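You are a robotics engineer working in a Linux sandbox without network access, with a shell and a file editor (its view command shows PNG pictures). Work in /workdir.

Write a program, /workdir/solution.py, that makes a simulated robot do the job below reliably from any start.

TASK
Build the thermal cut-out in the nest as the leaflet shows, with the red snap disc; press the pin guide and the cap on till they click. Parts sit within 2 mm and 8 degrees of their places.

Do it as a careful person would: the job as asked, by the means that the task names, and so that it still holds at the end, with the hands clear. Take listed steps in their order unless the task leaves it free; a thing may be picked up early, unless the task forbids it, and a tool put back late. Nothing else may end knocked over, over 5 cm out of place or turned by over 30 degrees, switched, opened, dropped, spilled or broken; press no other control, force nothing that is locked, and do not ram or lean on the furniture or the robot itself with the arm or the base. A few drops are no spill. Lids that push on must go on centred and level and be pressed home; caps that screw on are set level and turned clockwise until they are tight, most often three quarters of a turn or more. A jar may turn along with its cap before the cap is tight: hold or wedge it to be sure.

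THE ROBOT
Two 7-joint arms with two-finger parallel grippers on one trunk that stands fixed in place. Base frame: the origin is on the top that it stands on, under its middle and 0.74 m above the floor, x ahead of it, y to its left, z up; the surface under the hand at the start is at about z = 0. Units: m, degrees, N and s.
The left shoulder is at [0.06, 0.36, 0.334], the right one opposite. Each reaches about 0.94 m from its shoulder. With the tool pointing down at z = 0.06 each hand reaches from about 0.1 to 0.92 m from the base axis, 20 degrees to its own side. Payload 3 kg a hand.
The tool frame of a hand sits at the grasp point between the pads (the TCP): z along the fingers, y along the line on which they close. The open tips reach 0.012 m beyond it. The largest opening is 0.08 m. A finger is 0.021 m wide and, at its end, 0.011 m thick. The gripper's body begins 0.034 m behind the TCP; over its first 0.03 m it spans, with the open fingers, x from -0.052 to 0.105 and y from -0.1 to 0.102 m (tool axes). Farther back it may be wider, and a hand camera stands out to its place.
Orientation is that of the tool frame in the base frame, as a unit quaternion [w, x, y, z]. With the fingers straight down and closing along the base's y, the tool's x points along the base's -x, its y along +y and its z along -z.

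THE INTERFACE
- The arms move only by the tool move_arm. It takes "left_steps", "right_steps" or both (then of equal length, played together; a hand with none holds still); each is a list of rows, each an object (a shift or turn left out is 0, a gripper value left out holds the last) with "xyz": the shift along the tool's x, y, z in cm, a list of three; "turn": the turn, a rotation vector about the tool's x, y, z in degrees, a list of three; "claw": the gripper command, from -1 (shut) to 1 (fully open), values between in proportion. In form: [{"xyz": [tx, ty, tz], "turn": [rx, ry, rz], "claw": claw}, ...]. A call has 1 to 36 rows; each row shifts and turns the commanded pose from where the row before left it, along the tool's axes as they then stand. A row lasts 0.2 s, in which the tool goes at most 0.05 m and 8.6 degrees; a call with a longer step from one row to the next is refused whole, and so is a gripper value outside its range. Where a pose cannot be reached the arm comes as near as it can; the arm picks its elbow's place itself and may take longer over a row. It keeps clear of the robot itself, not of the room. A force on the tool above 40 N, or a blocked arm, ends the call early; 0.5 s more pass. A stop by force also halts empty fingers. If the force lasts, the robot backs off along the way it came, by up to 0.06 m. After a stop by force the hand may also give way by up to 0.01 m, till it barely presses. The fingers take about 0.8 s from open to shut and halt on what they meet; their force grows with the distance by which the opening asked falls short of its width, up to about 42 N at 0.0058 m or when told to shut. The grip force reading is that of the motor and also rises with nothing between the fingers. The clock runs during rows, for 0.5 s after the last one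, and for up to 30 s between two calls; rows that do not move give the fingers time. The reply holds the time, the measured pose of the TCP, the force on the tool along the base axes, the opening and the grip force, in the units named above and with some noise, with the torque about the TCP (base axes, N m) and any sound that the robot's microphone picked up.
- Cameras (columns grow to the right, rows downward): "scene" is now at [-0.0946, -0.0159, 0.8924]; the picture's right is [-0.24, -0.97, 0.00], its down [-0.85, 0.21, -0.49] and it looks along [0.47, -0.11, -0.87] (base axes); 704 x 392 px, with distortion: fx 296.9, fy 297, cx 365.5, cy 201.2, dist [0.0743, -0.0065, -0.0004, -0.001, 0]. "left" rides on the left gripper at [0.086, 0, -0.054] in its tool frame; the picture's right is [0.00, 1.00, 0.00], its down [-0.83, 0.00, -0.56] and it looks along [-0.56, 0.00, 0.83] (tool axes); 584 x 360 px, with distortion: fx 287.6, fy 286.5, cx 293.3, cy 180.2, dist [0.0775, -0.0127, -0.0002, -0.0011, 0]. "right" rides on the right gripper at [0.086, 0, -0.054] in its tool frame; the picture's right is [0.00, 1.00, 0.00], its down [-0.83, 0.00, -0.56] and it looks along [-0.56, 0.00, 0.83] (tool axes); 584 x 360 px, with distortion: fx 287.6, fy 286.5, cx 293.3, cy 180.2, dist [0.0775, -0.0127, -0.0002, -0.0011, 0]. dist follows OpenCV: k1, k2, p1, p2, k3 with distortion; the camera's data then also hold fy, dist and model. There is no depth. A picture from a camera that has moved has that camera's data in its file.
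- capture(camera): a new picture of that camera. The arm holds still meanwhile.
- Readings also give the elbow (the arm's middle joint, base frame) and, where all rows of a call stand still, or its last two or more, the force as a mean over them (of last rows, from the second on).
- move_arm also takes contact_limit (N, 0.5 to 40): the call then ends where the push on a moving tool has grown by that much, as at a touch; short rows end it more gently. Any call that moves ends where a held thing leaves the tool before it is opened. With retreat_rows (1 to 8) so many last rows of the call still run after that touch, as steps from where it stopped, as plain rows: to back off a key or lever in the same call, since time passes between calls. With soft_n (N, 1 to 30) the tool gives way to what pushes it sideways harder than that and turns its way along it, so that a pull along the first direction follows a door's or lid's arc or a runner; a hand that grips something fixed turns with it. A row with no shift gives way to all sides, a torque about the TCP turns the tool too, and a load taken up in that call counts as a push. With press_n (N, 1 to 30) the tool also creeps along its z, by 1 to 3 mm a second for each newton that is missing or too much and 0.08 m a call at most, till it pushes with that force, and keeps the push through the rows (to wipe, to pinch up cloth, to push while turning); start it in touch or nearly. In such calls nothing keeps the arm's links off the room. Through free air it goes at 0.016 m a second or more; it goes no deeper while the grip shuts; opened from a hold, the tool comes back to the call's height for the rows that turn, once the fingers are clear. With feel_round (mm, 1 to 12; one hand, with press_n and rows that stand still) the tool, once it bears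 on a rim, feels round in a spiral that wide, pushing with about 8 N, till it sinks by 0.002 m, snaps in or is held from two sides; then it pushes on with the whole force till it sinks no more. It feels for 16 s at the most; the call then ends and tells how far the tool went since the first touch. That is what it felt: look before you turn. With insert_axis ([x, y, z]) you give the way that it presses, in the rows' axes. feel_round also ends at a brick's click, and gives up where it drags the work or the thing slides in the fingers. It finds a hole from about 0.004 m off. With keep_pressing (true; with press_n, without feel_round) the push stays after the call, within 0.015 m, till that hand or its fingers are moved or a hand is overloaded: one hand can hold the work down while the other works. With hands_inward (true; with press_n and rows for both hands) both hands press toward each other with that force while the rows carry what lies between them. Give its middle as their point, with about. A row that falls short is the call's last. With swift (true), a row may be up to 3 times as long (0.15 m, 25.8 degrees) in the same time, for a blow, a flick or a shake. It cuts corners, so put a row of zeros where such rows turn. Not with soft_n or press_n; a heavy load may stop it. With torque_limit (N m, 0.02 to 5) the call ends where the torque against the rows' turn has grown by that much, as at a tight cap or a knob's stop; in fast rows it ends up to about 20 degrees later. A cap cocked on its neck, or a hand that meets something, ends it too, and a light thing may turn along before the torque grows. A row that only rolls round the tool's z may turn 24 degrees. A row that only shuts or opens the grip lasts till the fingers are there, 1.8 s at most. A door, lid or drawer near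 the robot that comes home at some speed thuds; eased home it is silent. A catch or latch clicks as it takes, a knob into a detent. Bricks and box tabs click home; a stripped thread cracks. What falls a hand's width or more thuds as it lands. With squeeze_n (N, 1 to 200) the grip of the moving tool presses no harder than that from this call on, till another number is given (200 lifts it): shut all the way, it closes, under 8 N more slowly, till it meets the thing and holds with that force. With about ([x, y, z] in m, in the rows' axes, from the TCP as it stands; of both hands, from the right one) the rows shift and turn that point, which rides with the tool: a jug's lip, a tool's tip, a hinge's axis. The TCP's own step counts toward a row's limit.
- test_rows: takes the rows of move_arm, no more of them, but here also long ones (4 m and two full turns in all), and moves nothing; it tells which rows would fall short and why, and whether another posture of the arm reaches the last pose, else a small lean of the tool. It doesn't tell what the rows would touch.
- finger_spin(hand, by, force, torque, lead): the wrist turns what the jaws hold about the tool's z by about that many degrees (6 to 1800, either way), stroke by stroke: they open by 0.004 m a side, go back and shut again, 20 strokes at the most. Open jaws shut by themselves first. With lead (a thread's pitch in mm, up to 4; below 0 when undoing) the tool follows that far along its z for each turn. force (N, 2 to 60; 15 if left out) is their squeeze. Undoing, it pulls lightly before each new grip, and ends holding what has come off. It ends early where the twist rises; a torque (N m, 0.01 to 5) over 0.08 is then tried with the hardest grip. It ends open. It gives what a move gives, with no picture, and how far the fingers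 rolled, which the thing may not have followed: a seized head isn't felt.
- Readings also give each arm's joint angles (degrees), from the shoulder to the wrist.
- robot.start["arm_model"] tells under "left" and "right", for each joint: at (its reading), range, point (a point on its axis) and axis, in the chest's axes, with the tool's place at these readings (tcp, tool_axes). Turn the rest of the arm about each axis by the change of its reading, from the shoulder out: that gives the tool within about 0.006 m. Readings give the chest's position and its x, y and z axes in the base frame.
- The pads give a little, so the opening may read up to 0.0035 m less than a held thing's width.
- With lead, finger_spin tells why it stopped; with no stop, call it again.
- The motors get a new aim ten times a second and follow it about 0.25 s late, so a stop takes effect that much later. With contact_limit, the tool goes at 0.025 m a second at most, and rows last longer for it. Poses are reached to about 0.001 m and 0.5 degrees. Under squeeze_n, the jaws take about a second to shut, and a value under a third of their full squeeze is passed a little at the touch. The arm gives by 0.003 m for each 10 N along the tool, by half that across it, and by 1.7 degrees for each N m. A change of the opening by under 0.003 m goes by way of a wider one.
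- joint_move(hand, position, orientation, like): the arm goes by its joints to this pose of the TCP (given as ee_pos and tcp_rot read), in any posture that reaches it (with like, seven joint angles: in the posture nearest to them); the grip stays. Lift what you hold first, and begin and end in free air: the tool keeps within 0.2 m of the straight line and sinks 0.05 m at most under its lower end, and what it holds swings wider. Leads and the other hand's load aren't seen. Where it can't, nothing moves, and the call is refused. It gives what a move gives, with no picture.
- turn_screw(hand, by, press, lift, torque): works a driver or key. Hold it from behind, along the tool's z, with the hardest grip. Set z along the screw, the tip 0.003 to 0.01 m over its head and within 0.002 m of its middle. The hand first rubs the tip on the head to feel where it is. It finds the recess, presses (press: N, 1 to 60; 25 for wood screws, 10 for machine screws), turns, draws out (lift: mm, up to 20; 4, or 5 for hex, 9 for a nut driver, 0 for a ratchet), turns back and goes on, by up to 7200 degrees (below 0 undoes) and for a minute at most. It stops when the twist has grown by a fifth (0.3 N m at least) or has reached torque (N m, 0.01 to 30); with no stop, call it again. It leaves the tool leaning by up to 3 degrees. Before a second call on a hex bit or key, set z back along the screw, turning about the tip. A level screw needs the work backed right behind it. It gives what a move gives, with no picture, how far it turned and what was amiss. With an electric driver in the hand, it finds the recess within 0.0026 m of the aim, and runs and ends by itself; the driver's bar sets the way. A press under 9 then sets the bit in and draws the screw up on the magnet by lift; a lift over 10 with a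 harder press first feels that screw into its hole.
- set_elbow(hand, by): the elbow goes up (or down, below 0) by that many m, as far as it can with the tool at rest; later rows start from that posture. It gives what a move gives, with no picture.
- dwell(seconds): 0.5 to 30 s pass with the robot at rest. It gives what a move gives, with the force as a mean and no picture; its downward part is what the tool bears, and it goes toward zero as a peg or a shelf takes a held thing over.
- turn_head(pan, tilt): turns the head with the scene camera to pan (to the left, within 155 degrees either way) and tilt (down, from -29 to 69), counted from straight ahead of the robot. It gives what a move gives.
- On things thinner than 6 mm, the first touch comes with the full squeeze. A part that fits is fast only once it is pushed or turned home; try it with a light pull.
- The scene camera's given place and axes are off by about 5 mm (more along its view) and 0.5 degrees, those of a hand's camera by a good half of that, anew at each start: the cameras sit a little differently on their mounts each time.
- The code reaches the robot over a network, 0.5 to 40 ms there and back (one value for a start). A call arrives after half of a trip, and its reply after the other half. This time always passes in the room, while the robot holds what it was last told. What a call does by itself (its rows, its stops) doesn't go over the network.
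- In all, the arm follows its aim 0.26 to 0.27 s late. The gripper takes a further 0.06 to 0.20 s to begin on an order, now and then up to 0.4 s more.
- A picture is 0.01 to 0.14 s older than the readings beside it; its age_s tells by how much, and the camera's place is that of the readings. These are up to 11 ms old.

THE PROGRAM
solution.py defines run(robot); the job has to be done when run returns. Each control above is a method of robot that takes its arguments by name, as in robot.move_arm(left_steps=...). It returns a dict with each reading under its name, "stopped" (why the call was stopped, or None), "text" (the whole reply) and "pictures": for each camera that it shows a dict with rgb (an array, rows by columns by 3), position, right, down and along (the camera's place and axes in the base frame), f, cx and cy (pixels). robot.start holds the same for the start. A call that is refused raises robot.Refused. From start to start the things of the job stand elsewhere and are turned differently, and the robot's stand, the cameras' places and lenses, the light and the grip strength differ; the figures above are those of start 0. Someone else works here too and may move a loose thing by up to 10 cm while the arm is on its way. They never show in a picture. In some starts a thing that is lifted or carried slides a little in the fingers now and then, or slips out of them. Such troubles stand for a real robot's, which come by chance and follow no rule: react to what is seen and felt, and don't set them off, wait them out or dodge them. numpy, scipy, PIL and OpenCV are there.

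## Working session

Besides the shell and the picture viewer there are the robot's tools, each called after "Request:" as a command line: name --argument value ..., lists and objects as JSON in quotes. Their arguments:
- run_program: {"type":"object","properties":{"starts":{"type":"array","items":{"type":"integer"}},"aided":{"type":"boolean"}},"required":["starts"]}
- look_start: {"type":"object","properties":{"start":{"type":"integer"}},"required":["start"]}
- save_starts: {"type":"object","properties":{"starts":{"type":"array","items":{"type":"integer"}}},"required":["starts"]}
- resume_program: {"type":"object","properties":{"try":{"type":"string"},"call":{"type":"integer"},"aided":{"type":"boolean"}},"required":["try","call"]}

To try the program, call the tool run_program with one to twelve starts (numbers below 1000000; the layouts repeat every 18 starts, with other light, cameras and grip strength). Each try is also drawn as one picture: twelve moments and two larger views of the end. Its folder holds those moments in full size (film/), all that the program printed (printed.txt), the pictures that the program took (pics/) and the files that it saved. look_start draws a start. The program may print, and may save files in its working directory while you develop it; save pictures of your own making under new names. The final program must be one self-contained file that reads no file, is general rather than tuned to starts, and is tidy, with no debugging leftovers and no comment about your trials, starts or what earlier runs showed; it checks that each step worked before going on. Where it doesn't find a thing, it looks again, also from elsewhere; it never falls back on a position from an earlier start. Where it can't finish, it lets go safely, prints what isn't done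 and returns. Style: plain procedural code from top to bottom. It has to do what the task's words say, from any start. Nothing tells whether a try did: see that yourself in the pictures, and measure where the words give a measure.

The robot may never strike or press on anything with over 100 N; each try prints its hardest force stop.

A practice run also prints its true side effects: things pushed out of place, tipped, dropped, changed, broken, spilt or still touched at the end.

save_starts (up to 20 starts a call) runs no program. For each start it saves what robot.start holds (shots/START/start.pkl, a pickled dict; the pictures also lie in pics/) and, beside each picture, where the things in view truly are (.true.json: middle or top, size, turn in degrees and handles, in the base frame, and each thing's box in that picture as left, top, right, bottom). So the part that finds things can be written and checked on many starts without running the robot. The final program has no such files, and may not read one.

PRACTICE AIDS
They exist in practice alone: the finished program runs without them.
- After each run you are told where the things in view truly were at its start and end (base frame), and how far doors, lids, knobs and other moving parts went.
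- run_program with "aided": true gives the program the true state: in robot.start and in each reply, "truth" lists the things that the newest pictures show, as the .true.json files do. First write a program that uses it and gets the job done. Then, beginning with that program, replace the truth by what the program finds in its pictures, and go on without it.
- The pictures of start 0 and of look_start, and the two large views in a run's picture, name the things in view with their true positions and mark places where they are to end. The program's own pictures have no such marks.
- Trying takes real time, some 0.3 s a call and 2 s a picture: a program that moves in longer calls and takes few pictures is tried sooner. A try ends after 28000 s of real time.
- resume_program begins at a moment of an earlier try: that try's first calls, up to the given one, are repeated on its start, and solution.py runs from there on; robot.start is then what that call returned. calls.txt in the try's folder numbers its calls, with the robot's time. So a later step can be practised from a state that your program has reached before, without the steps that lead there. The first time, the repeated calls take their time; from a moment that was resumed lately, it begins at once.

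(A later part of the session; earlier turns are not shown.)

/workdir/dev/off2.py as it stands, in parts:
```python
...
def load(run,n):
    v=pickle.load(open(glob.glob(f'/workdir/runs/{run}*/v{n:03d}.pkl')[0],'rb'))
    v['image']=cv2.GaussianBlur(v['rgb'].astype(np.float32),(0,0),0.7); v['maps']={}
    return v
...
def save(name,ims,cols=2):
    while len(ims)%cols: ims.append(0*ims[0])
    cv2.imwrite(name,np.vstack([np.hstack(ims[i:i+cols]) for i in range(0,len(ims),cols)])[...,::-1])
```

Request:
run_program --starts '[348,349,350,351,352,353,354,355,356,357,358,359]'

```text
start 348: the program ran to its end; ended at 637 s after 481 calls; force stops 0; side effects: none; picture: runs/059_start348/film.png
truly, at the start (base frame, m): ceramic body middle [0.222, 0.144, 0.012], turned -29.0 degrees; terminal block middle [0.345, 0.041, 0.007], turned -150.0 degrees; terminal block middle [0.231, -0.199, 0.007], turned -44.0 degrees; contact bridge middle [0.287, -0.289, 0.007], turned -121.0 degrees; red snap disc middle [0.418, -0.148, 0.004], turned 4.0 degrees; pin guide middle [0.209, -0.072, 0.006], turned 165.0 degrees; sensing cap middle [0.191, -0.146, 0.006], turned -95.0 degrees; leaflet middle [0.564, 0.023, 0.133], turned -89.0 degrees; blue snap disc middle [0.42, -0.08, 0.004], turned 90.0 degrees
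truly, at the end (base frame, m): ceramic body middle [0.3, -0.041, 0.028], turned -90.0 degrees; terminal block middle [0.301, -0.019, 0.029], turned 90.0 degrees; pin guide middle [0.3, -0.041, 0.04], turned -90.0 degrees; sensing cap middle [0.3, -0.041, 0.048], turned -63.0 degrees; dial thermometer middle [0.308, 0.42, 0.041], turned -90.0 degrees; cartridge heater middle [0.308, 0.482, 0.03], turned -90.0 degrees; cartridge heater middle [0.308, 0.358, 0.03], turned -90.0 degrees; brass spacer middle [0.38, 0.43, 0.006], turned -90.0 degrees; thumb nut middle [0.38, 0.36, 0.008], turned 90.0 degrees; ceramic stand-off middle [0.38, 0.495, 0.01], turned -90.0 degrees; sample switch middle [0.252, 0.354, 0.022], turned -90.0 degrees; brass spacer middle [0.44, 0.43, 0.006], turned -90.0 degrees; thumb nut middle [0.44, 0.36, 0.008], turned 90.0 degrees; ceramic stand-off middle [0.44, 0.495, 0.01], turned -90.0 degrees; finger guard middle [0.44, 0.67, 0.036], turned -90.0 degrees
The terminal has slipped from the fingers.
The cut-out is built.

start 349: the program ran to its end; ended at 506 s after 399 calls; force stops 0; side effects: none; picture: runs/059_start349/film.png
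truly, at the start (base frame, m): ceramic body middle [0.198, 0.177, 0.012], turned 178.0 degrees; terminal block middle [0.443, 0.142, 0.007], turned 159.0 degrees; terminal block middle [0.465, -0.154, 0.007], turned -118.0 degrees; contact bridge middle [0.407, 0.244, 0.007], turned 29.0 degrees; red snap disc middle [0.203, 0.052, 0.004], turned -28.0 degrees; pin guide middle [0.445, -0.07, 0.006], turned -57.0 degrees; sensing cap middle [0.365, -0.079, 0.006], turned 18.0 degrees; leaflet middle [0.634, -0.025, 0.133], turned -90.0 degrees; blue snap disc middle [0.42, 0.02, 0.004], turned 90.0 degrees; thumb nut middle [0.44, 0.46, 0.008], turned 90.0 degrees; thumb nut middle [0.38, 0.46, 0.008], turned 90.0 degrees; cartridge heater middle [0.308, 0.458, 0.03], turned -90.0 degrees
truly, at the end (base frame, m): ceramic body middle [0.3, 0.061, 0.028], turned 90.0 degrees; terminal block middle [0.3, 0.083, 0.029], turned 90.0 degrees; contact bridge middle [0.301, 0.061, 0.035], turned 90.0 degrees; red snap disc middle [0.3, 0.06, 0.046], turned -59.0 degrees; pin guide middle [0.3, 0.061, 0.04], turned -90.0 degrees; sensing cap middle [0.3, 0.061, 0.048], turned 47.0 degrees; dial thermometer middle [0.308, 0.52, 0.041], turned -90.0 degrees; cartridge heater middle [0.308, 0.458, 0.03], turned -90.0 degrees; thumb nut middle [0.38, 0.46, 0.008], turned 90.0 degrees; thumb nut middle [0.44, 0.46, 0.008], turned 90.0 degrees; cartridge heater middle [0.308, 0.582, 0.03], turned -90.0 degrees; brass spacer middle [0.38, 0.53, 0.006], turned -90.0 degrees; brass spacer middle [0.44, 0.53, 0.006], turned -90.0 degrees; ceramic stand-off middle [0.38, 0.595, 0.01], turned -90.0 degrees; sample switch middle [0.252, 0.586, 0.022], turned -90.0 degrees; ceramic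 stand-off middle [0.44, 0.595, 0.01], turned -90.0 degrees
The cut-out is built.

start 350: the program ran to its end; ended at 645 s after 533 calls; force stops 0; side effects: none; picture: runs/059_start350/film.png
truly, at the start (base frame, m): ceramic body middle [0.067, 0.121, 0.012], turned -4.0 degrees; terminal block middle [0.069, -0.244, 0.007], turned -82.0 degrees; terminal block middle [0.318, -0.263, 0.007], turned 98.0 degrees; contact bridge middle [0.269, -0.083, 0.007], turned -173.0 degrees; red snap disc middle [0.346, 0.045, 0.004], turned 153.0 degrees; pin guide middle [0.096, -0.099, 0.006], turned 28.0 degrees; sensing cap middle [0.176, 0.121, 0.006], turned 13.0 degrees; leaflet middle [0.502, 0.009, 0.133], turned -88.0 degrees; thumb nut middle [0.34, 0.41, 0.008], turned 90.0 degrees; thumb nut middle [0.28, 0.41, 0.008], turned 90.0 degrees; blue snap disc middle [0.32, -0.03, 0.004], turned 90.0 degrees
truly, at the end (base frame, m): ceramic body middle [0.2, 0.01, 0.028], turned -90.0 degrees; terminal block middle [0.201, -0.011, 0.029], turned -89.0 degrees; terminal block middle [0.2, 0.032, 0.029], turned 91.0 degrees; red snap disc middle [0.2, 0.01, 0.046], turned 33.0 degrees; pin guide middle [0.2, 0.01, 0.04], turned 90.0 degrees; sensing cap middle [0.2, 0.01, 0.048], turned 21.0 degrees; thumb nut middle [0.34, 0.41, 0.008], turned 90.0 degrees; thumb nut middle [0.28, 0.41, 0.008], turned 90.0 degrees; brass spacer middle [0.34, 0.48, 0.006], turned -90.0 degrees; ceramic stand-off middle [0.34, 0.545, 0.01], turned -90.0 degrees; ceramic stand-off middle [0.28, 0.545, 0.01], turned -90.0 degrees; leaflet middle [0.524, 0.72, 0.133], turned -90.0 degrees; finger guard middle [0.34, 0.72, 0.036], turned -90.0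 degrees
The cut-out is built.

start 351: the program ran to its end; ended at 515 s after 405 calls; force stops 0; side effects: none; picture: runs/059_start351/film.png
truly, at the start (base frame, m): ceramic body middle [0.347, 0.204, 0.012], turned 96.0 degrees; terminal block middle [0.319, 0.088, 0.007], turned -97.0 degrees; terminal block middle [0.245, 0.008, 0.007], turned -139.0 degrees; contact bridge middle [0.372, -0.002, 0.007], turned 12.0 degrees; red snap disc middle [0.206, -0.087, 0.004], turned -11.0 degrees; pin guide middle [0.472, 0.009, 0.006], turned 147.0 degrees; sensing cap middle [0.281, -0.184, 0.006], turned 60.0 degrees; leaflet middle [0.622, -0.062, 0.133], turned -91.0 degrees; blue snap disc middle [0.42, -0.08, 0.004], turned 90.0 degrees; thumb nut middle [0.44, 0.36, 0.008], turned 90.0 degrees; thumb nut middle [0.38, 0.36, 0.008], turned 90.0 degrees; brass spacer middle [0.44, 0.43, 0.006], turned -90.0 degrees
truly, at the end (base frame, m): ceramic body middle [0.301, -0.04, 0.028], turned 90.0 degrees; terminal block middle [0.301, -0.018, 0.029], turned 90.0 degrees; pin guide middle [0.301, -0.04, 0.04], turned 90.0 degrees; sensing cap middle [0.301, -0.04, 0.048], turned 60.0 degrees; dial thermometer middle [0.308, 0.42, 0.041], turned -90.0 degrees; cartridge heater middle [0.308, 0.482, 0.03], turned -90.0 degrees; cartridge heater middle [0.308, 0.358, 0.03], turned -90.0 degrees; brass spacer middle [0.38, 0.43, 0.006], turned -90.0 degrees; thumb nut middle [0.38, 0.36, 0.008], turned 90.0 degrees; ceramic stand-off middle [0.38, 0.495, 0.01], turned -90.0 degrees; sample switch middle [0.252, 0.354, 0.022], turned -90.0 degrees; brass spacer middle [0.44, 0.43, 0.006], turned -90.0 degrees; thumb nut middle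 [0.44, 0.36, 0.008], turned 90.0 degrees; ceramic stand-off middle [0.44, 0.495, 0.01], turned -90.0 degrees; finger guard middle [0.44, 0.67, 0.036], turned -90.0 degrees
The cut-out is built.

start 352: the program ran to its end; ended at 685 s after 535 calls; force stops 0; side effects: none; picture: runs/059_start352/film.png
truly, at the start (base frame, m): ceramic body middle [0.302, 0.176, 0.012], turned -90.0 degrees; terminal block middle [0.327, -0.091, 0.007], turned 77.0 degrees; terminal block middle [0.155, -0.127, 0.007], turned 5.0 degrees; contact bridge middle [0.212, -0.317, 0.007], turned 174.0 degrees; red snap disc middle [0.18, -0.016, 0.004], turned -112.0 degrees; pin guide middle [0.186, -0.189, 0.006], turned 3.0 degrees; sensing cap middle [0.333, -0.19, 0.006], turned 105.0 degrees; leaflet middle [0.533, -0.168, 0.133], turned -89.0 degrees; blue snap disc middle [0.37, -0.13, 0.004], turned 90.0 degrees; thumb nut middle [0.39, 0.31, 0.008], turned 90.0 degrees; thumb nut middle [0.33, 0.31, 0.008], turned 90.0 degrees; brass spacer middle [0.39, 0.38, 0.006], turned -90.0 degrees; cartridge heater middle [0.258, 0.308, 0.03], turned -90.0 degrees; brass spacer middle [0.33, 0.38, 0.006], turned -90.0 degrees; dial thermometer middle [0.258, 0.37, 0.041], turned -90.0 degrees; ceramic stand-off middle [0.39, 0.445, 0.01], turned -90.0 degrees
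truly, at the end (base frame, m): ceramic body middle [0.25, -0.091, 0.028], turned -90.0 degrees; terminal block middle [0.25, -0.069, 0.029], turned 90.0 degrees; pin guide middle [0.25, -0.091, 0.04], turned 90.0 degrees; sensing cap middle [0.25, -0.091, 0.048], turned 91.0 degrees; dial thermometer middle [0.258, 0.37, 0.041], turned -90.0 degrees; ceramic stand-off middle [0.39, 0.445, 0.01], turned -90.0 degrees; ceramic stand-off middle [0.33, 0.445, 0.01], turned -90.0 degrees; brass spacer middle [0.39, 0.38, 0.006], turned -90.0 degrees; brass spacer middle [0.33, 0.38, 0.006], turned -90.0 degrees; cartridge heater middle [0.258, 0.308, 0.03], turned -90.0 degrees; thumb nut middle [0.39, 0.31, 0.008], turned 90.0 degrees; thumb nut middle [0.33, 0.31, 0.008], turned 90.0 degrees; sample switch middle [0.202, 0.348, 0.022], turned -90.0 degrees; finger guard middle [0.39, 0.62, 0.036], turned -90.0 degrees; sample switch middle [0.202, 0.304, 0.022], turned -90.0 degrees; leaflet middle [0.574, 0.62, 0.133], turned -90.0 degrees
The cut-out is built.

start 353: the program ran to its end; ended at 499 s after 412 calls; force stops 0; side effects: none; picture: runs/059_start353/film.png
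truly, at the start (base frame, m): ceramic body middle [0.253, 0.257, 0.012], turned -92.0 degrees; terminal block middle [0.23, -0.097, 0.007], turned -17.0 degrees; terminal block middle [0.311, -0.028, 0.007], turned 61.0 degrees; contact bridge middle [0.352, 0.378, 0.007], turned -76.0 degrees; red snap disc middle [0.194, -0.031, 0.004], turned -12.0 degrees; pin guide middle [0.332, 0.192, 0.006], turned -51.0 degrees; sensing cap middle [0.243, -0.189, 0.006], turned 78.0 degrees; leaflet middle [0.584, 0.118, 0.133], turned -90.0 degrees; thumb nut middle [0.39, 0.51, 0.008], turned 90.0 degrees; blue snap disc middle [0.37, 0.07, 0.004], turned 90.0 degrees
truly, at the end (base frame, m): ceramic body middle [0.249, 0.111, 0.028], turned -90.0 degrees; terminal block middle [0.249, 0.132, 0.029], turned 90.0 degrees; red snap disc middle [0.249, 0.11, 0.046], turned -12.0 degrees; pin guide middle [0.249, 0.111, 0.04], turned 90.0 degrees; sensing cap middle [0.249, 0.111, 0.048], turned 108.0 degrees; dial thermometer middle [0.258, 0.57, 0.041], turned -90.0 degrees; thumb nut middle [0.39, 0.51, 0.008], turned 90.0 degrees; thumb nut middle [0.33, 0.51, 0.008], turned 90.0 degrees; brass spacer middle [0.39, 0.58, 0.006], turned -90.0 degrees; brass spacer middle [0.33, 0.58, 0.006], turned -90.0 degrees; cartridge heater middle [0.258, 0.632, 0.03], turned -90.0 degrees; ceramic stand-off middle [0.39, 0.645, 0.01], turned -90.0 degrees; ceramic stand-off middle [0.33, 0.645, 0.01], turned -90.0 degrees
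The cut-out is built.

start 354: the program ran to its end; ended at 599 s after 435 calls; force stops 0; side effects: none; picture: runs/059_start354/film.png
truly, at the start (base frame, m): ceramic body middle [0.256, 0.208, 0.012], turned 7.0 degrees; terminal block middle [0.363, -0.066, 0.007], turned -169.0 degrees; terminal block middle [0.372, -0.232, 0.007], turned -167.0 degrees; contact bridge middle [0.25, -0.159, 0.007], turned 172.0 degrees; red snap disc middle [0.185, 0.014, 0.004], turned -177.0 degrees; pin guide middle [0.377, 0.102, 0.006], turned 100.0 degrees; sensing cap middle [0.509, -0.203, 0.006], turned 32.0 degrees; leaflet middle [0.607, 0.063, 0.133], turned -91.0 degrees; blue snap disc middle [0.42, -0.08, 0.004], turned 90.0 degrees; thumb nut middle [0.44, 0.36, 0.008], turned 90.0 degrees; thumb nut middle [0.38, 0.36, 0.008], turned 90.0 degrees; cartridge heater middle [0.308, 0.358, 0.03], turned -90.0 degrees; brass spacer middle [0.44, 0.43, 0.006], turned -90.0 degrees
truly, at the end (base frame, m): ceramic body middle [0.3, -0.04, 0.028], turned -90.0 degrees; terminal block middle [0.301, -0.018, 0.029], turned 90.0 degrees; pin guide middle [0.3, -0.04, 0.04], turned 90.0 degrees; sensing cap middle [0.3, -0.04, 0.048], turned 62.0 degrees; dial thermometer middle [0.308, 0.42, 0.041], turned -90.0 degrees; cartridge heater middle [0.308, 0.358, 0.03], turned -90.0 degrees; cartridge heater middle [0.308, 0.482, 0.03], turned -90.0 degrees; brass spacer middle [0.38, 0.43, 0.006], turned -90.0 degrees; sample switch middle [0.252, 0.398, 0.022], turned -90.0 degrees; thumb nut middle [0.38, 0.36, 0.008], turned 90.0 degrees; ceramic stand-off middle [0.38, 0.495, 0.01], turned -90.0 degrees; sample switch middle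 [0.252, 0.354, 0.022], turned -90.0 degrees; brass spacer middle [0.44, 0.43, 0.006], turned -90.0 degrees; thumb nut middle [0.44, 0.36, 0.008], turned 90.0 degrees; ceramic stand-off middle [0.44, 0.495, 0.01], turned -90.0 degrees; finger guard middle [0.44, 0.67, 0.036], turned -90.0 degrees
The cut-out is built.

start 355: the program ran to its end; ended at 512 s after 406 calls; force stops 0; side effects: none; picture: runs/059_start355/film.png
truly, at the start (base frame, m): ceramic body middle [0.116, 0.17, 0.012], turned 133.0 degrees; terminal block middle [0.378, -0.086, 0.007], turned -126.0 degrees; terminal block middle [0.341, -0.313, 0.007], turned -88.0 degrees; contact bridge middle [0.431, -0.15, 0.007], turned 54.0 degrees; red snap disc middle [0.175, -0.123, 0.004], turned 86.0 degrees; pin guide middle [0.435, 0.077, 0.006], turned 75.0 degrees; sensing cap middle [0.419, -0.004, 0.006], turned -96.0 degrees; leaflet middle [0.625, 0.055, 0.133], turned -88.0 degrees; blue snap disc middle [0.42, -0.08, 0.004], turned 90.0 degrees; thumb nut middle [0.44, 0.36, 0.008], turned 90.0 degrees; thumb nut middle [0.38, 0.36, 0.008], turned 90.0 degrees; cartridge heater middle [0.308, 0.358, 0.03], turned -90.0 degrees
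truly, at the end (base frame, m): ceramic body middle [0.3, -0.041, 0.028], turned 90.0 degrees; terminal block middle [0.299, -0.019, 0.029], turned 90.0 degrees; pin guide middle [0.3, -0.041, 0.04], turned -90.0 degrees; sensing cap middle [0.3, -0.041, 0.048], turned -63.0 degrees; dial thermometer middle [0.308, 0.42, 0.041], turned -90.0 degrees; cartridge heater middle [0.308, 0.358, 0.03], turned -90.0 degrees; brass spacer middle [0.38, 0.43, 0.006], turned -90.0 degrees; thumb nut middle [0.38, 0.36, 0.008], turned 90.0 degrees; ceramic stand-off middle [0.38, 0.495, 0.01], turned -90.0 degrees; sample switch middle [0.252, 0.354, 0.022], turned -90.0 degrees; brass spacer middle [0.44, 0.43, 0.006], turned -90.0 degrees; thumb nut middle [0.44, 0.36, 0.008], turned 90.0 degrees; ceramic stand-off middle [0.44, 0.495, 0.01], turned -90.0 degrees; finger guard middle [0.44, 0.67, 0.036], turned -90.0 degrees
The cut-out is built.

start 356: the program ran to its end; ended at 1104 s after 761 calls; force stops 0; side effects: none; picture: runs/059_start356/film.png
truly, at the start (base frame, m): ceramic body middle [0.311, 0.241, 0.012], turned 0.0 degrees; terminal block middle [0.19, -0.02, 0.007], turned 121.0 degrees; terminal block middle [0.13, -0.052, 0.007], turned -14.0 degrees; contact bridge middle [0.339, -0.047, 0.007], turned 7.0 degrees; red snap disc middle [0.43, -0.038, 0.004], turned 82.0 degrees; pin guide middle [0.122, 0.061, 0.006], turned -151.0 degrees; sensing cap middle [0.205, -0.131, 0.006], turned -173.0 degrees; leaflet middle [0.583, 0.122, 0.133], turned -90.0 degrees; blue snap disc middle [0.37, 0.02, 0.004], turned 90.0 degrees; thumb nut middle [0.39, 0.46, 0.008], turned 90.0 degrees; thumb nut middle [0.33, 0.46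, 0.008], turned 90.0 degrees; brass spacer middle [0.39, 0.53, 0.006], turned -90.0 degrees
truly, at the end (base frame, m): ceramic body middle [0.25, 0.061, 0.028], turned -90.0 degrees; terminal block middle [0.25, 0.082, 0.029], turned 91.0 degrees; terminal block middle [0.25, 0.039, 0.029], turned -88.0 degrees; red snap disc middle [0.249, 0.06, 0.046], turned -74.0 degrees; pin guide middle [0.25, 0.061, 0.04], turned 90.0 degrees; sensing cap middle [0.25, 0.061, 0.048], turned -141.0 degrees; dial thermometer middle [0.258, 0.52, 0.041], turned -90.0 degrees; thumb nut middle [0.33, 0.46, 0.008], turned 90.0 degrees; thumb nut middle [0.39, 0.46, 0.008], turned 90.0 degrees; brass spacer middle [0.33, 0.53, 0.006], turned -90.0 degrees; brass spacer middle [0.39, 0.53, 0.006], turned -90.0 degrees; cartridge heater middle [0.258, 0.582, 0.03], turned -90.0 degrees; ceramic stand-off middle [0.33, 0.595, 0.01], turned -90.0 degrees; ceramic stand-off middle [0.39, 0.595, 0.01], turned -90.0 degrees
The body has slipped from the fingers.
The disc has slipped from the fingers.
The disc has slipped from the fingers.
The cut-out is built.

start 357: the program ran to its end; ended at 496 s after 388 calls; force stops 0; side effects: none; picture: runs/059_start357/film.png
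truly, at the start (base frame, m): ceramic body middle [0.282, 0.283, 0.012], turned -37.0 degrees; terminal block middle [0.279, -0.012, 0.007], turned 152.0 degrees; terminal block middle [0.217, -0.05, 0.007], turned -36.0 degrees; contact bridge middle [0.47, -0.025, 0.007], turned -6.0 degrees; red snap disc middle [0.195, 0.099, 0.004], turned -111.0 degrees; pin guide middle [0.479, 0.082, 0.006], turned -179.0 degrees; sensing cap middle [0.415, -0.172, 0.006], turned -42.0 degrees; leaflet middle [0.626, 0.049, 0.133], turned -92.0 degrees; thumb nut middle [0.44, 0.51, 0.008], turned 90.0 degrees; thumb nut middle [0.38, 0.51, 0.008], turned 90.0 degrees; brass spacer middle [0.44, 0.58, 0.006], turned -90.0 degrees; cartridge heater middle [0.308, 0.508, 0.03], turned -90.0 degrees; dial thermometer middle [0.308, 0.57, 0.041], turned -90.0 degrees; brass spacer middle [0.38, 0.58, 0.006], turned -90.0 degrees; ceramic stand-off middle [0.44, 0.645, 0.01], turned -90.0 degrees; blue snap disc middle [0.42, 0.07, 0.004], turned 90.0 degrees
truly, at the end (base frame, m): ceramic body middle [0.3, 0.111, 0.028], turned -90.0 degrees; terminal block middle [0.3, 0.132, 0.029], turned 90.0 degrees; terminal block middle [0.3, 0.089, 0.029], turned -90.0 degrees; contact bridge middle [0.3, 0.111, 0.035], turned 90.0 degrees; red snap disc middle [0.3, 0.111, 0.046], turned -141.0 degrees; pin guide middle [0.3, 0.111, 0.04], turned -90.0 degrees; sensing cap middle [0.3, 0.111, 0.048], turned 17.0 degrees; dial thermometer middle [0.308, 0.57, 0.041], turned -90.0 degrees; cartridge heater middle [0.308, 0.508, 0.03], turned -90.0 degrees; thumb nut middle [0.38, 0.51, 0.008], turned 90.0 degrees; thumb nut middle [0.44, 0.51, 0.008], turned 90.0 degrees; brass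 spacer middle [0.38, 0.58, 0.006], turned -90.0 degrees; cartridge heater middle [0.308, 0.632, 0.03], turned -90.0 degrees; sample switch middle [0.252, 0.592, 0.022], turned -90.0 degrees; brass spacer middle [0.44, 0.58, 0.006], turned -90.0 degrees; sample switch middle [0.252, 0.636, 0.022], turned -90.0 degrees
The cut-out is built.

start 358: the program ran to its end; ended at 563 s after 457 calls; force stops 0; side effects: none; picture: runs/059_start358/film.png
truly, at the start (base frame, m): ceramic body middle [0.361, 0.033, 0.012], turned -138.0 degrees; terminal block middle [0.089, 0.108, 0.007], turned 57.0 degrees; terminal block middle [0.312, -0.081, 0.007], turned 38.0 degrees; contact bridge middle [0.196, 0.306, 0.007], turned 142.0 degrees; red snap disc middle [0.335, 0.239, 0.004], turned 180.0 degrees; pin guide middle [0.16, 0.152, 0.006], turned 94.0 degrees; sensing cap middle [0.193, -0.024, 0.006], turned 95.0 degrees; leaflet middle [0.54, 0.157, 0.133], turned -94.0 degrees; blue snap disc middle [0.37, 0.12, 0.004], turned 90.0 degrees; thumb nut middle [0.39, 0.56, 0.008], turned 90.0 degrees; thumb nut middle [0.33, 0.56, 0.008], turned 90.0 degrees
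truly, at the end (base frame, m): ceramic body middle [0.249, 0.16, 0.028], turned -90.0 degrees; terminal block middle [0.25, 0.182, 0.029], turned 90.0 degrees; terminal block middle [0.249, 0.138, 0.029], turned -90.0 degrees; red snap disc middle [0.249, 0.16, 0.046], turned -150.0 degrees; pin guide middle [0.249, 0.16, 0.04], turned 90.0 degrees; sensing cap middle [0.249, 0.16, 0.048], turned 95.0 degrees; cartridge heater middle [0.258, 0.558, 0.03], turned -90.0 degrees; dial thermometer middle [0.258, 0.62, 0.041], turned -90.0 degrees; thumb nut middle [0.39, 0.56, 0.008], turned 90.0 degrees; thumb nut middle [0.33, 0.56, 0.008], turned 90.0 degrees; brass spacer middle [0.39, 0.63, 0.006], turned -90.0 degrees; brass spacer middle [0.33, 0.63, 0.006], turned -90.0 degrees; leaflet middle [0.54, 0.157, 0.133], turned -94.0 degrees; cartridge heater middle [0.258, 0.682, 0.03], turned -90.0 degrees; ceramic stand-off middle [0.39, 0.695, 0.01], turned -90.0 degrees; ceramic stand-off middle [0.33, 0.695, 0.01], turned -90.0 degrees
The cut-out is built.

start 359: the program ran to its end; ended at 553 s after 432 calls; force stops 0; side effects: none; picture: runs/059_start359/film.png
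truly, at the start (base frame, m): ceramic body middle [0.422, 0.126, 0.012], turned -84.0 degrees; terminal block middle [0.162, -0.121, 0.007], turned 52.0 degrees; terminal block middle [0.217, 0.121, 0.007], turned -15.0 degrees; contact bridge middle [0.192, 0.179, 0.007], turned 5.0 degrees; red snap disc middle [0.19, -0.012, 0.004], turned -174.0 degrees; pin guide middle [0.286, -0.067, 0.006], turned -36.0 degrees; sensing cap middle [0.439, -0.141, 0.006], turned -135.0 degrees; leaflet middle [0.59, 0.143, 0.133], turned -98.0 degrees; thumb nut middle [0.44, 0.46, 0.008], turned 90.0 degrees; blue snap disc middle [0.42, 0.02, 0.004], turned 90.0 degrees; thumb nut middle [0.38, 0.46, 0.008], turned 90.0 degrees; brass spacer middle [0.44, 0.53, 0.006], turned -90.0 degrees; cartridge heater middle [0.308, 0.458, 0.03], turned -90.0 degrees; dial thermometer middle [0.308, 0.52, 0.041], turned -90.0 degrees; brass spacer middle [0.38, 0.53, 0.006], turned -90.0 degrees; ceramic stand-off middle [0.44, 0.595, 0.01], turned -90.0 degrees
truly, at the end (base frame, m): ceramic body middle [0.3, 0.061, 0.028], turned 90.0 degrees; terminal block middle [0.299, 0.083, 0.029], turned 90.0 degrees; terminal block middle [0.3, 0.039, 0.029], turned -89.0 degrees; red snap disc middle [0.3, 0.061, 0.046], turned -144.0 degrees; pin guide middle [0.3, 0.061, 0.04], turned -90.0 degrees; sensing cap middle [0.3, 0.061, 0.048], turned -105.0 degrees; dial thermometer middle [0.308, 0.52, 0.041], turned -90.0 degrees; cartridge heater middle [0.308, 0.458, 0.03], turned -90.0 degrees; thumb nut middle [0.38, 0.46, 0.008], turned 90.0 degrees; thumb nut middle [0.44, 0.46, 0.008], turned 90.0 degrees; cartridge heater middle [0.308, 0.582, 0.03], turned -90.0 degrees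; brass spacer middle [0.38, 0.53, 0.006], turned -90.0 degrees; brass spacer middle [0.44, 0.53, 0.006], turned -90.0 degrees; ceramic stand-off middle [0.38, 0.595, 0.01], turned -90.0 degrees; sample switch middle [0.252, 0.586, 0.022], turned -90.0 degrees; ceramic stand-off middle [0.44, 0.595, 0.01], turned -90.0 degrees
The cut-out is built.
```

```bash
cd /workdir && ls runs/059_start348 runs/059_start348/pics | head -24; cat runs/059_start348/pics/$(ls runs/059_start348/pics | grep json | tail -1); tail -25 runs/059_start348/calls.txt | cut -c1-140
```

```text
runs/059_start348:
calls.txt
film
film.png
pics
printed.txt
solution.py

runs/059_start348/pics:
000_left.json
000_left.png
000_right.json
000_right.png
000_scene.json
000_scene.png
010_left.json
010_left.png
015_left.json
015_left.png
023_right.json
023_right.png
027_right.json
027_right.png
036_left.json
{"position": [0.3196, 0.0425, 0.1324], "right": [0.9707, -0.2405, -0.0051], "down": [-0.1956, -0.8015, 0.5651], "along": [-0.1399, -0.5475, -0.825], "f": 287.6, "cx": 293.3, "cy": 180.2, "fy": 286.5, "dist": [0.0775, -0.0127, -0.0002, -0.0011, 0], "model": "radial", "age_s": 0.108}457 608.7 s move_arm
458 609.7 s dwell
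459 609.8 s capture
460 611.3 s move_arm
461 612.3 s move_arm
462 614.6 s move_arm
463 615.9 s move_arm
464 617.0 s move_arm
465 618.6 s move_arm
466 618.6 s test_rows
467 619.5 s move_arm
468 620.2 s move_arm
469 621.2 s move_arm
470 622.1 s move_arm
471 623.0 s move_arm
472 623.9 s move_arm
473 625.5 s move_arm
474 626.2 s move_arm
475 629.1 s move_arm
476 630.0 s move_arm
477 631.8 s move_arm
478 632.8 s dwell
479 632.8 s capture
480 633.1 s test_rows
481 636.6 s move_arm
```

```bash
cd /workdir && cat > dev/stages.py <<'EOF'
"""Montage of the nest in the last close pictures of each try: after the bridge, the guide, the disc and the cap."""
import sys, glob, json, re, numpy as np
from PIL import Image, ImageDraw
run = sys.argv[1]
nests = json.loads(sys.argv[2])
N = 170
rows = []
for start, (nx, ny) in nests.items():
    d = f'runs/{run}_start{start}'
    tiles = []
    for j in sorted(glob.glob(d + '/pics/*_[lr]*.json'), key=lambda p: int(p.split('/')[-1].split('_')[0])):
        if 'true' in j: continue
        c = json.load(open(j))
        v = np.array([nx, ny, 0.04]) - c['position']
        z = v @ c['along']
        u, w = c['cx'] + c['f'] * (v @ c['right']) / z, c['cy'] + c['f'] * (v @ c['down']) / z
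        # straight over the nest, fingers lifted clear after a release
        if 0.105 < z < 0.16 and abs(u - c['cx']) < 70 and 120 < w < 260:
            r = 0.042 * c['f'] / z
            im = Image.open(j[:-5] + '.png').crop((int(u - r), int(w - r), int(u + r), int(w + r))).resize((N, N), Image.LANCZOS)
            ImageDraw.Draw(im).text((2, 2), f"{start}:{j.split('/')[-1][:-5]}", fill=(255, 255, 0))
            tiles.append(im)
    rows.append(tiles[-8:])
W = max(map(len, rows))
m = Image.new('RGB', (W * N, len(rows) * N))
for i, r in enumerate(rows):
    for k, t in enumerate(r): m.paste(t, ((k + W - len(r)) * N, i * N))
m.save(sys.argv[3])
EOF
python3 dev/stages.py 059 '{"348":[0.3,-0.04],"349":[0.3,0.06],"350":[0.2,0.01],"351":[0.3,-0.04],"352":[0.25,-0.09],"353":[0.25,0.11]}' /tmp/sA.png
python3 dev/stages.py 059 '{"354":[0.3,-0.04],"355":[0.3,-0.04],"356":[0.25,0.06],"357":[0.3,0.11],"358":[0.25,0.16],"359":[0.3,0.06]}' /tmp/sB.png
```

```text
(no output)
```

View /tmp/sA.png

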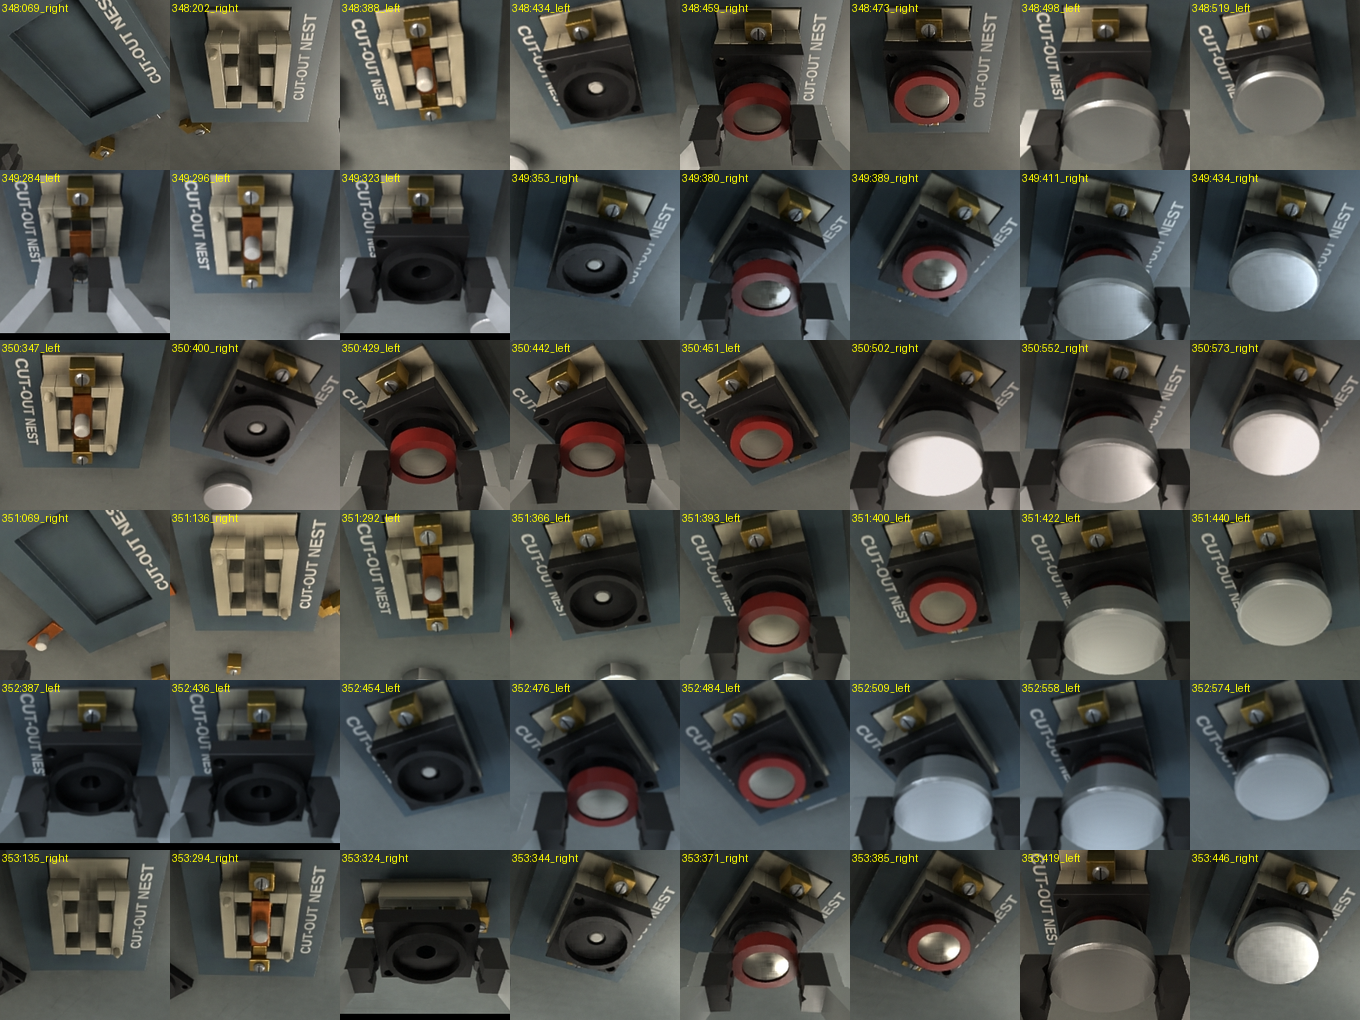

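View /tmp/sB.png

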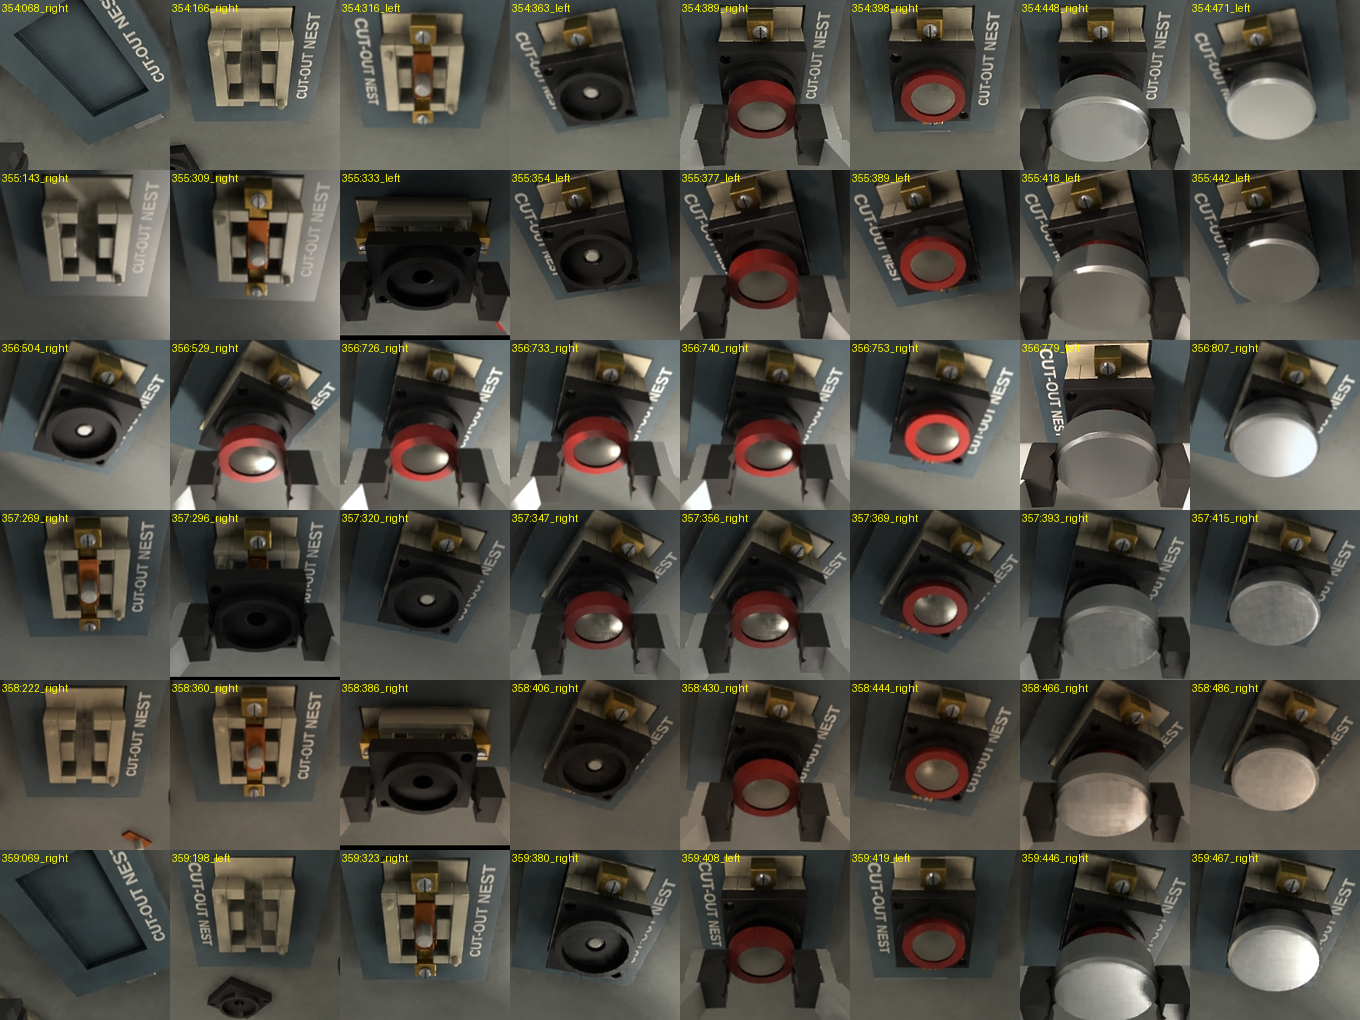

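```bash
cd /workdir && sed -i 's/rows.append(tiles\[-8:\])/rows.append(tiles[int(sys.argv[4]):int(sys.argv[4]) + 8] if len(sys.argv) > 4 else tiles[-8:])/' dev/stages.py && python3 dev/stages.py 059 '{"352":[0.25,-0.09],"356":[0.25,0.06]}' /tmp/sC.png 2; cmp solution.py runs/059_start359/solution.py && echo same
```

```text
same
```

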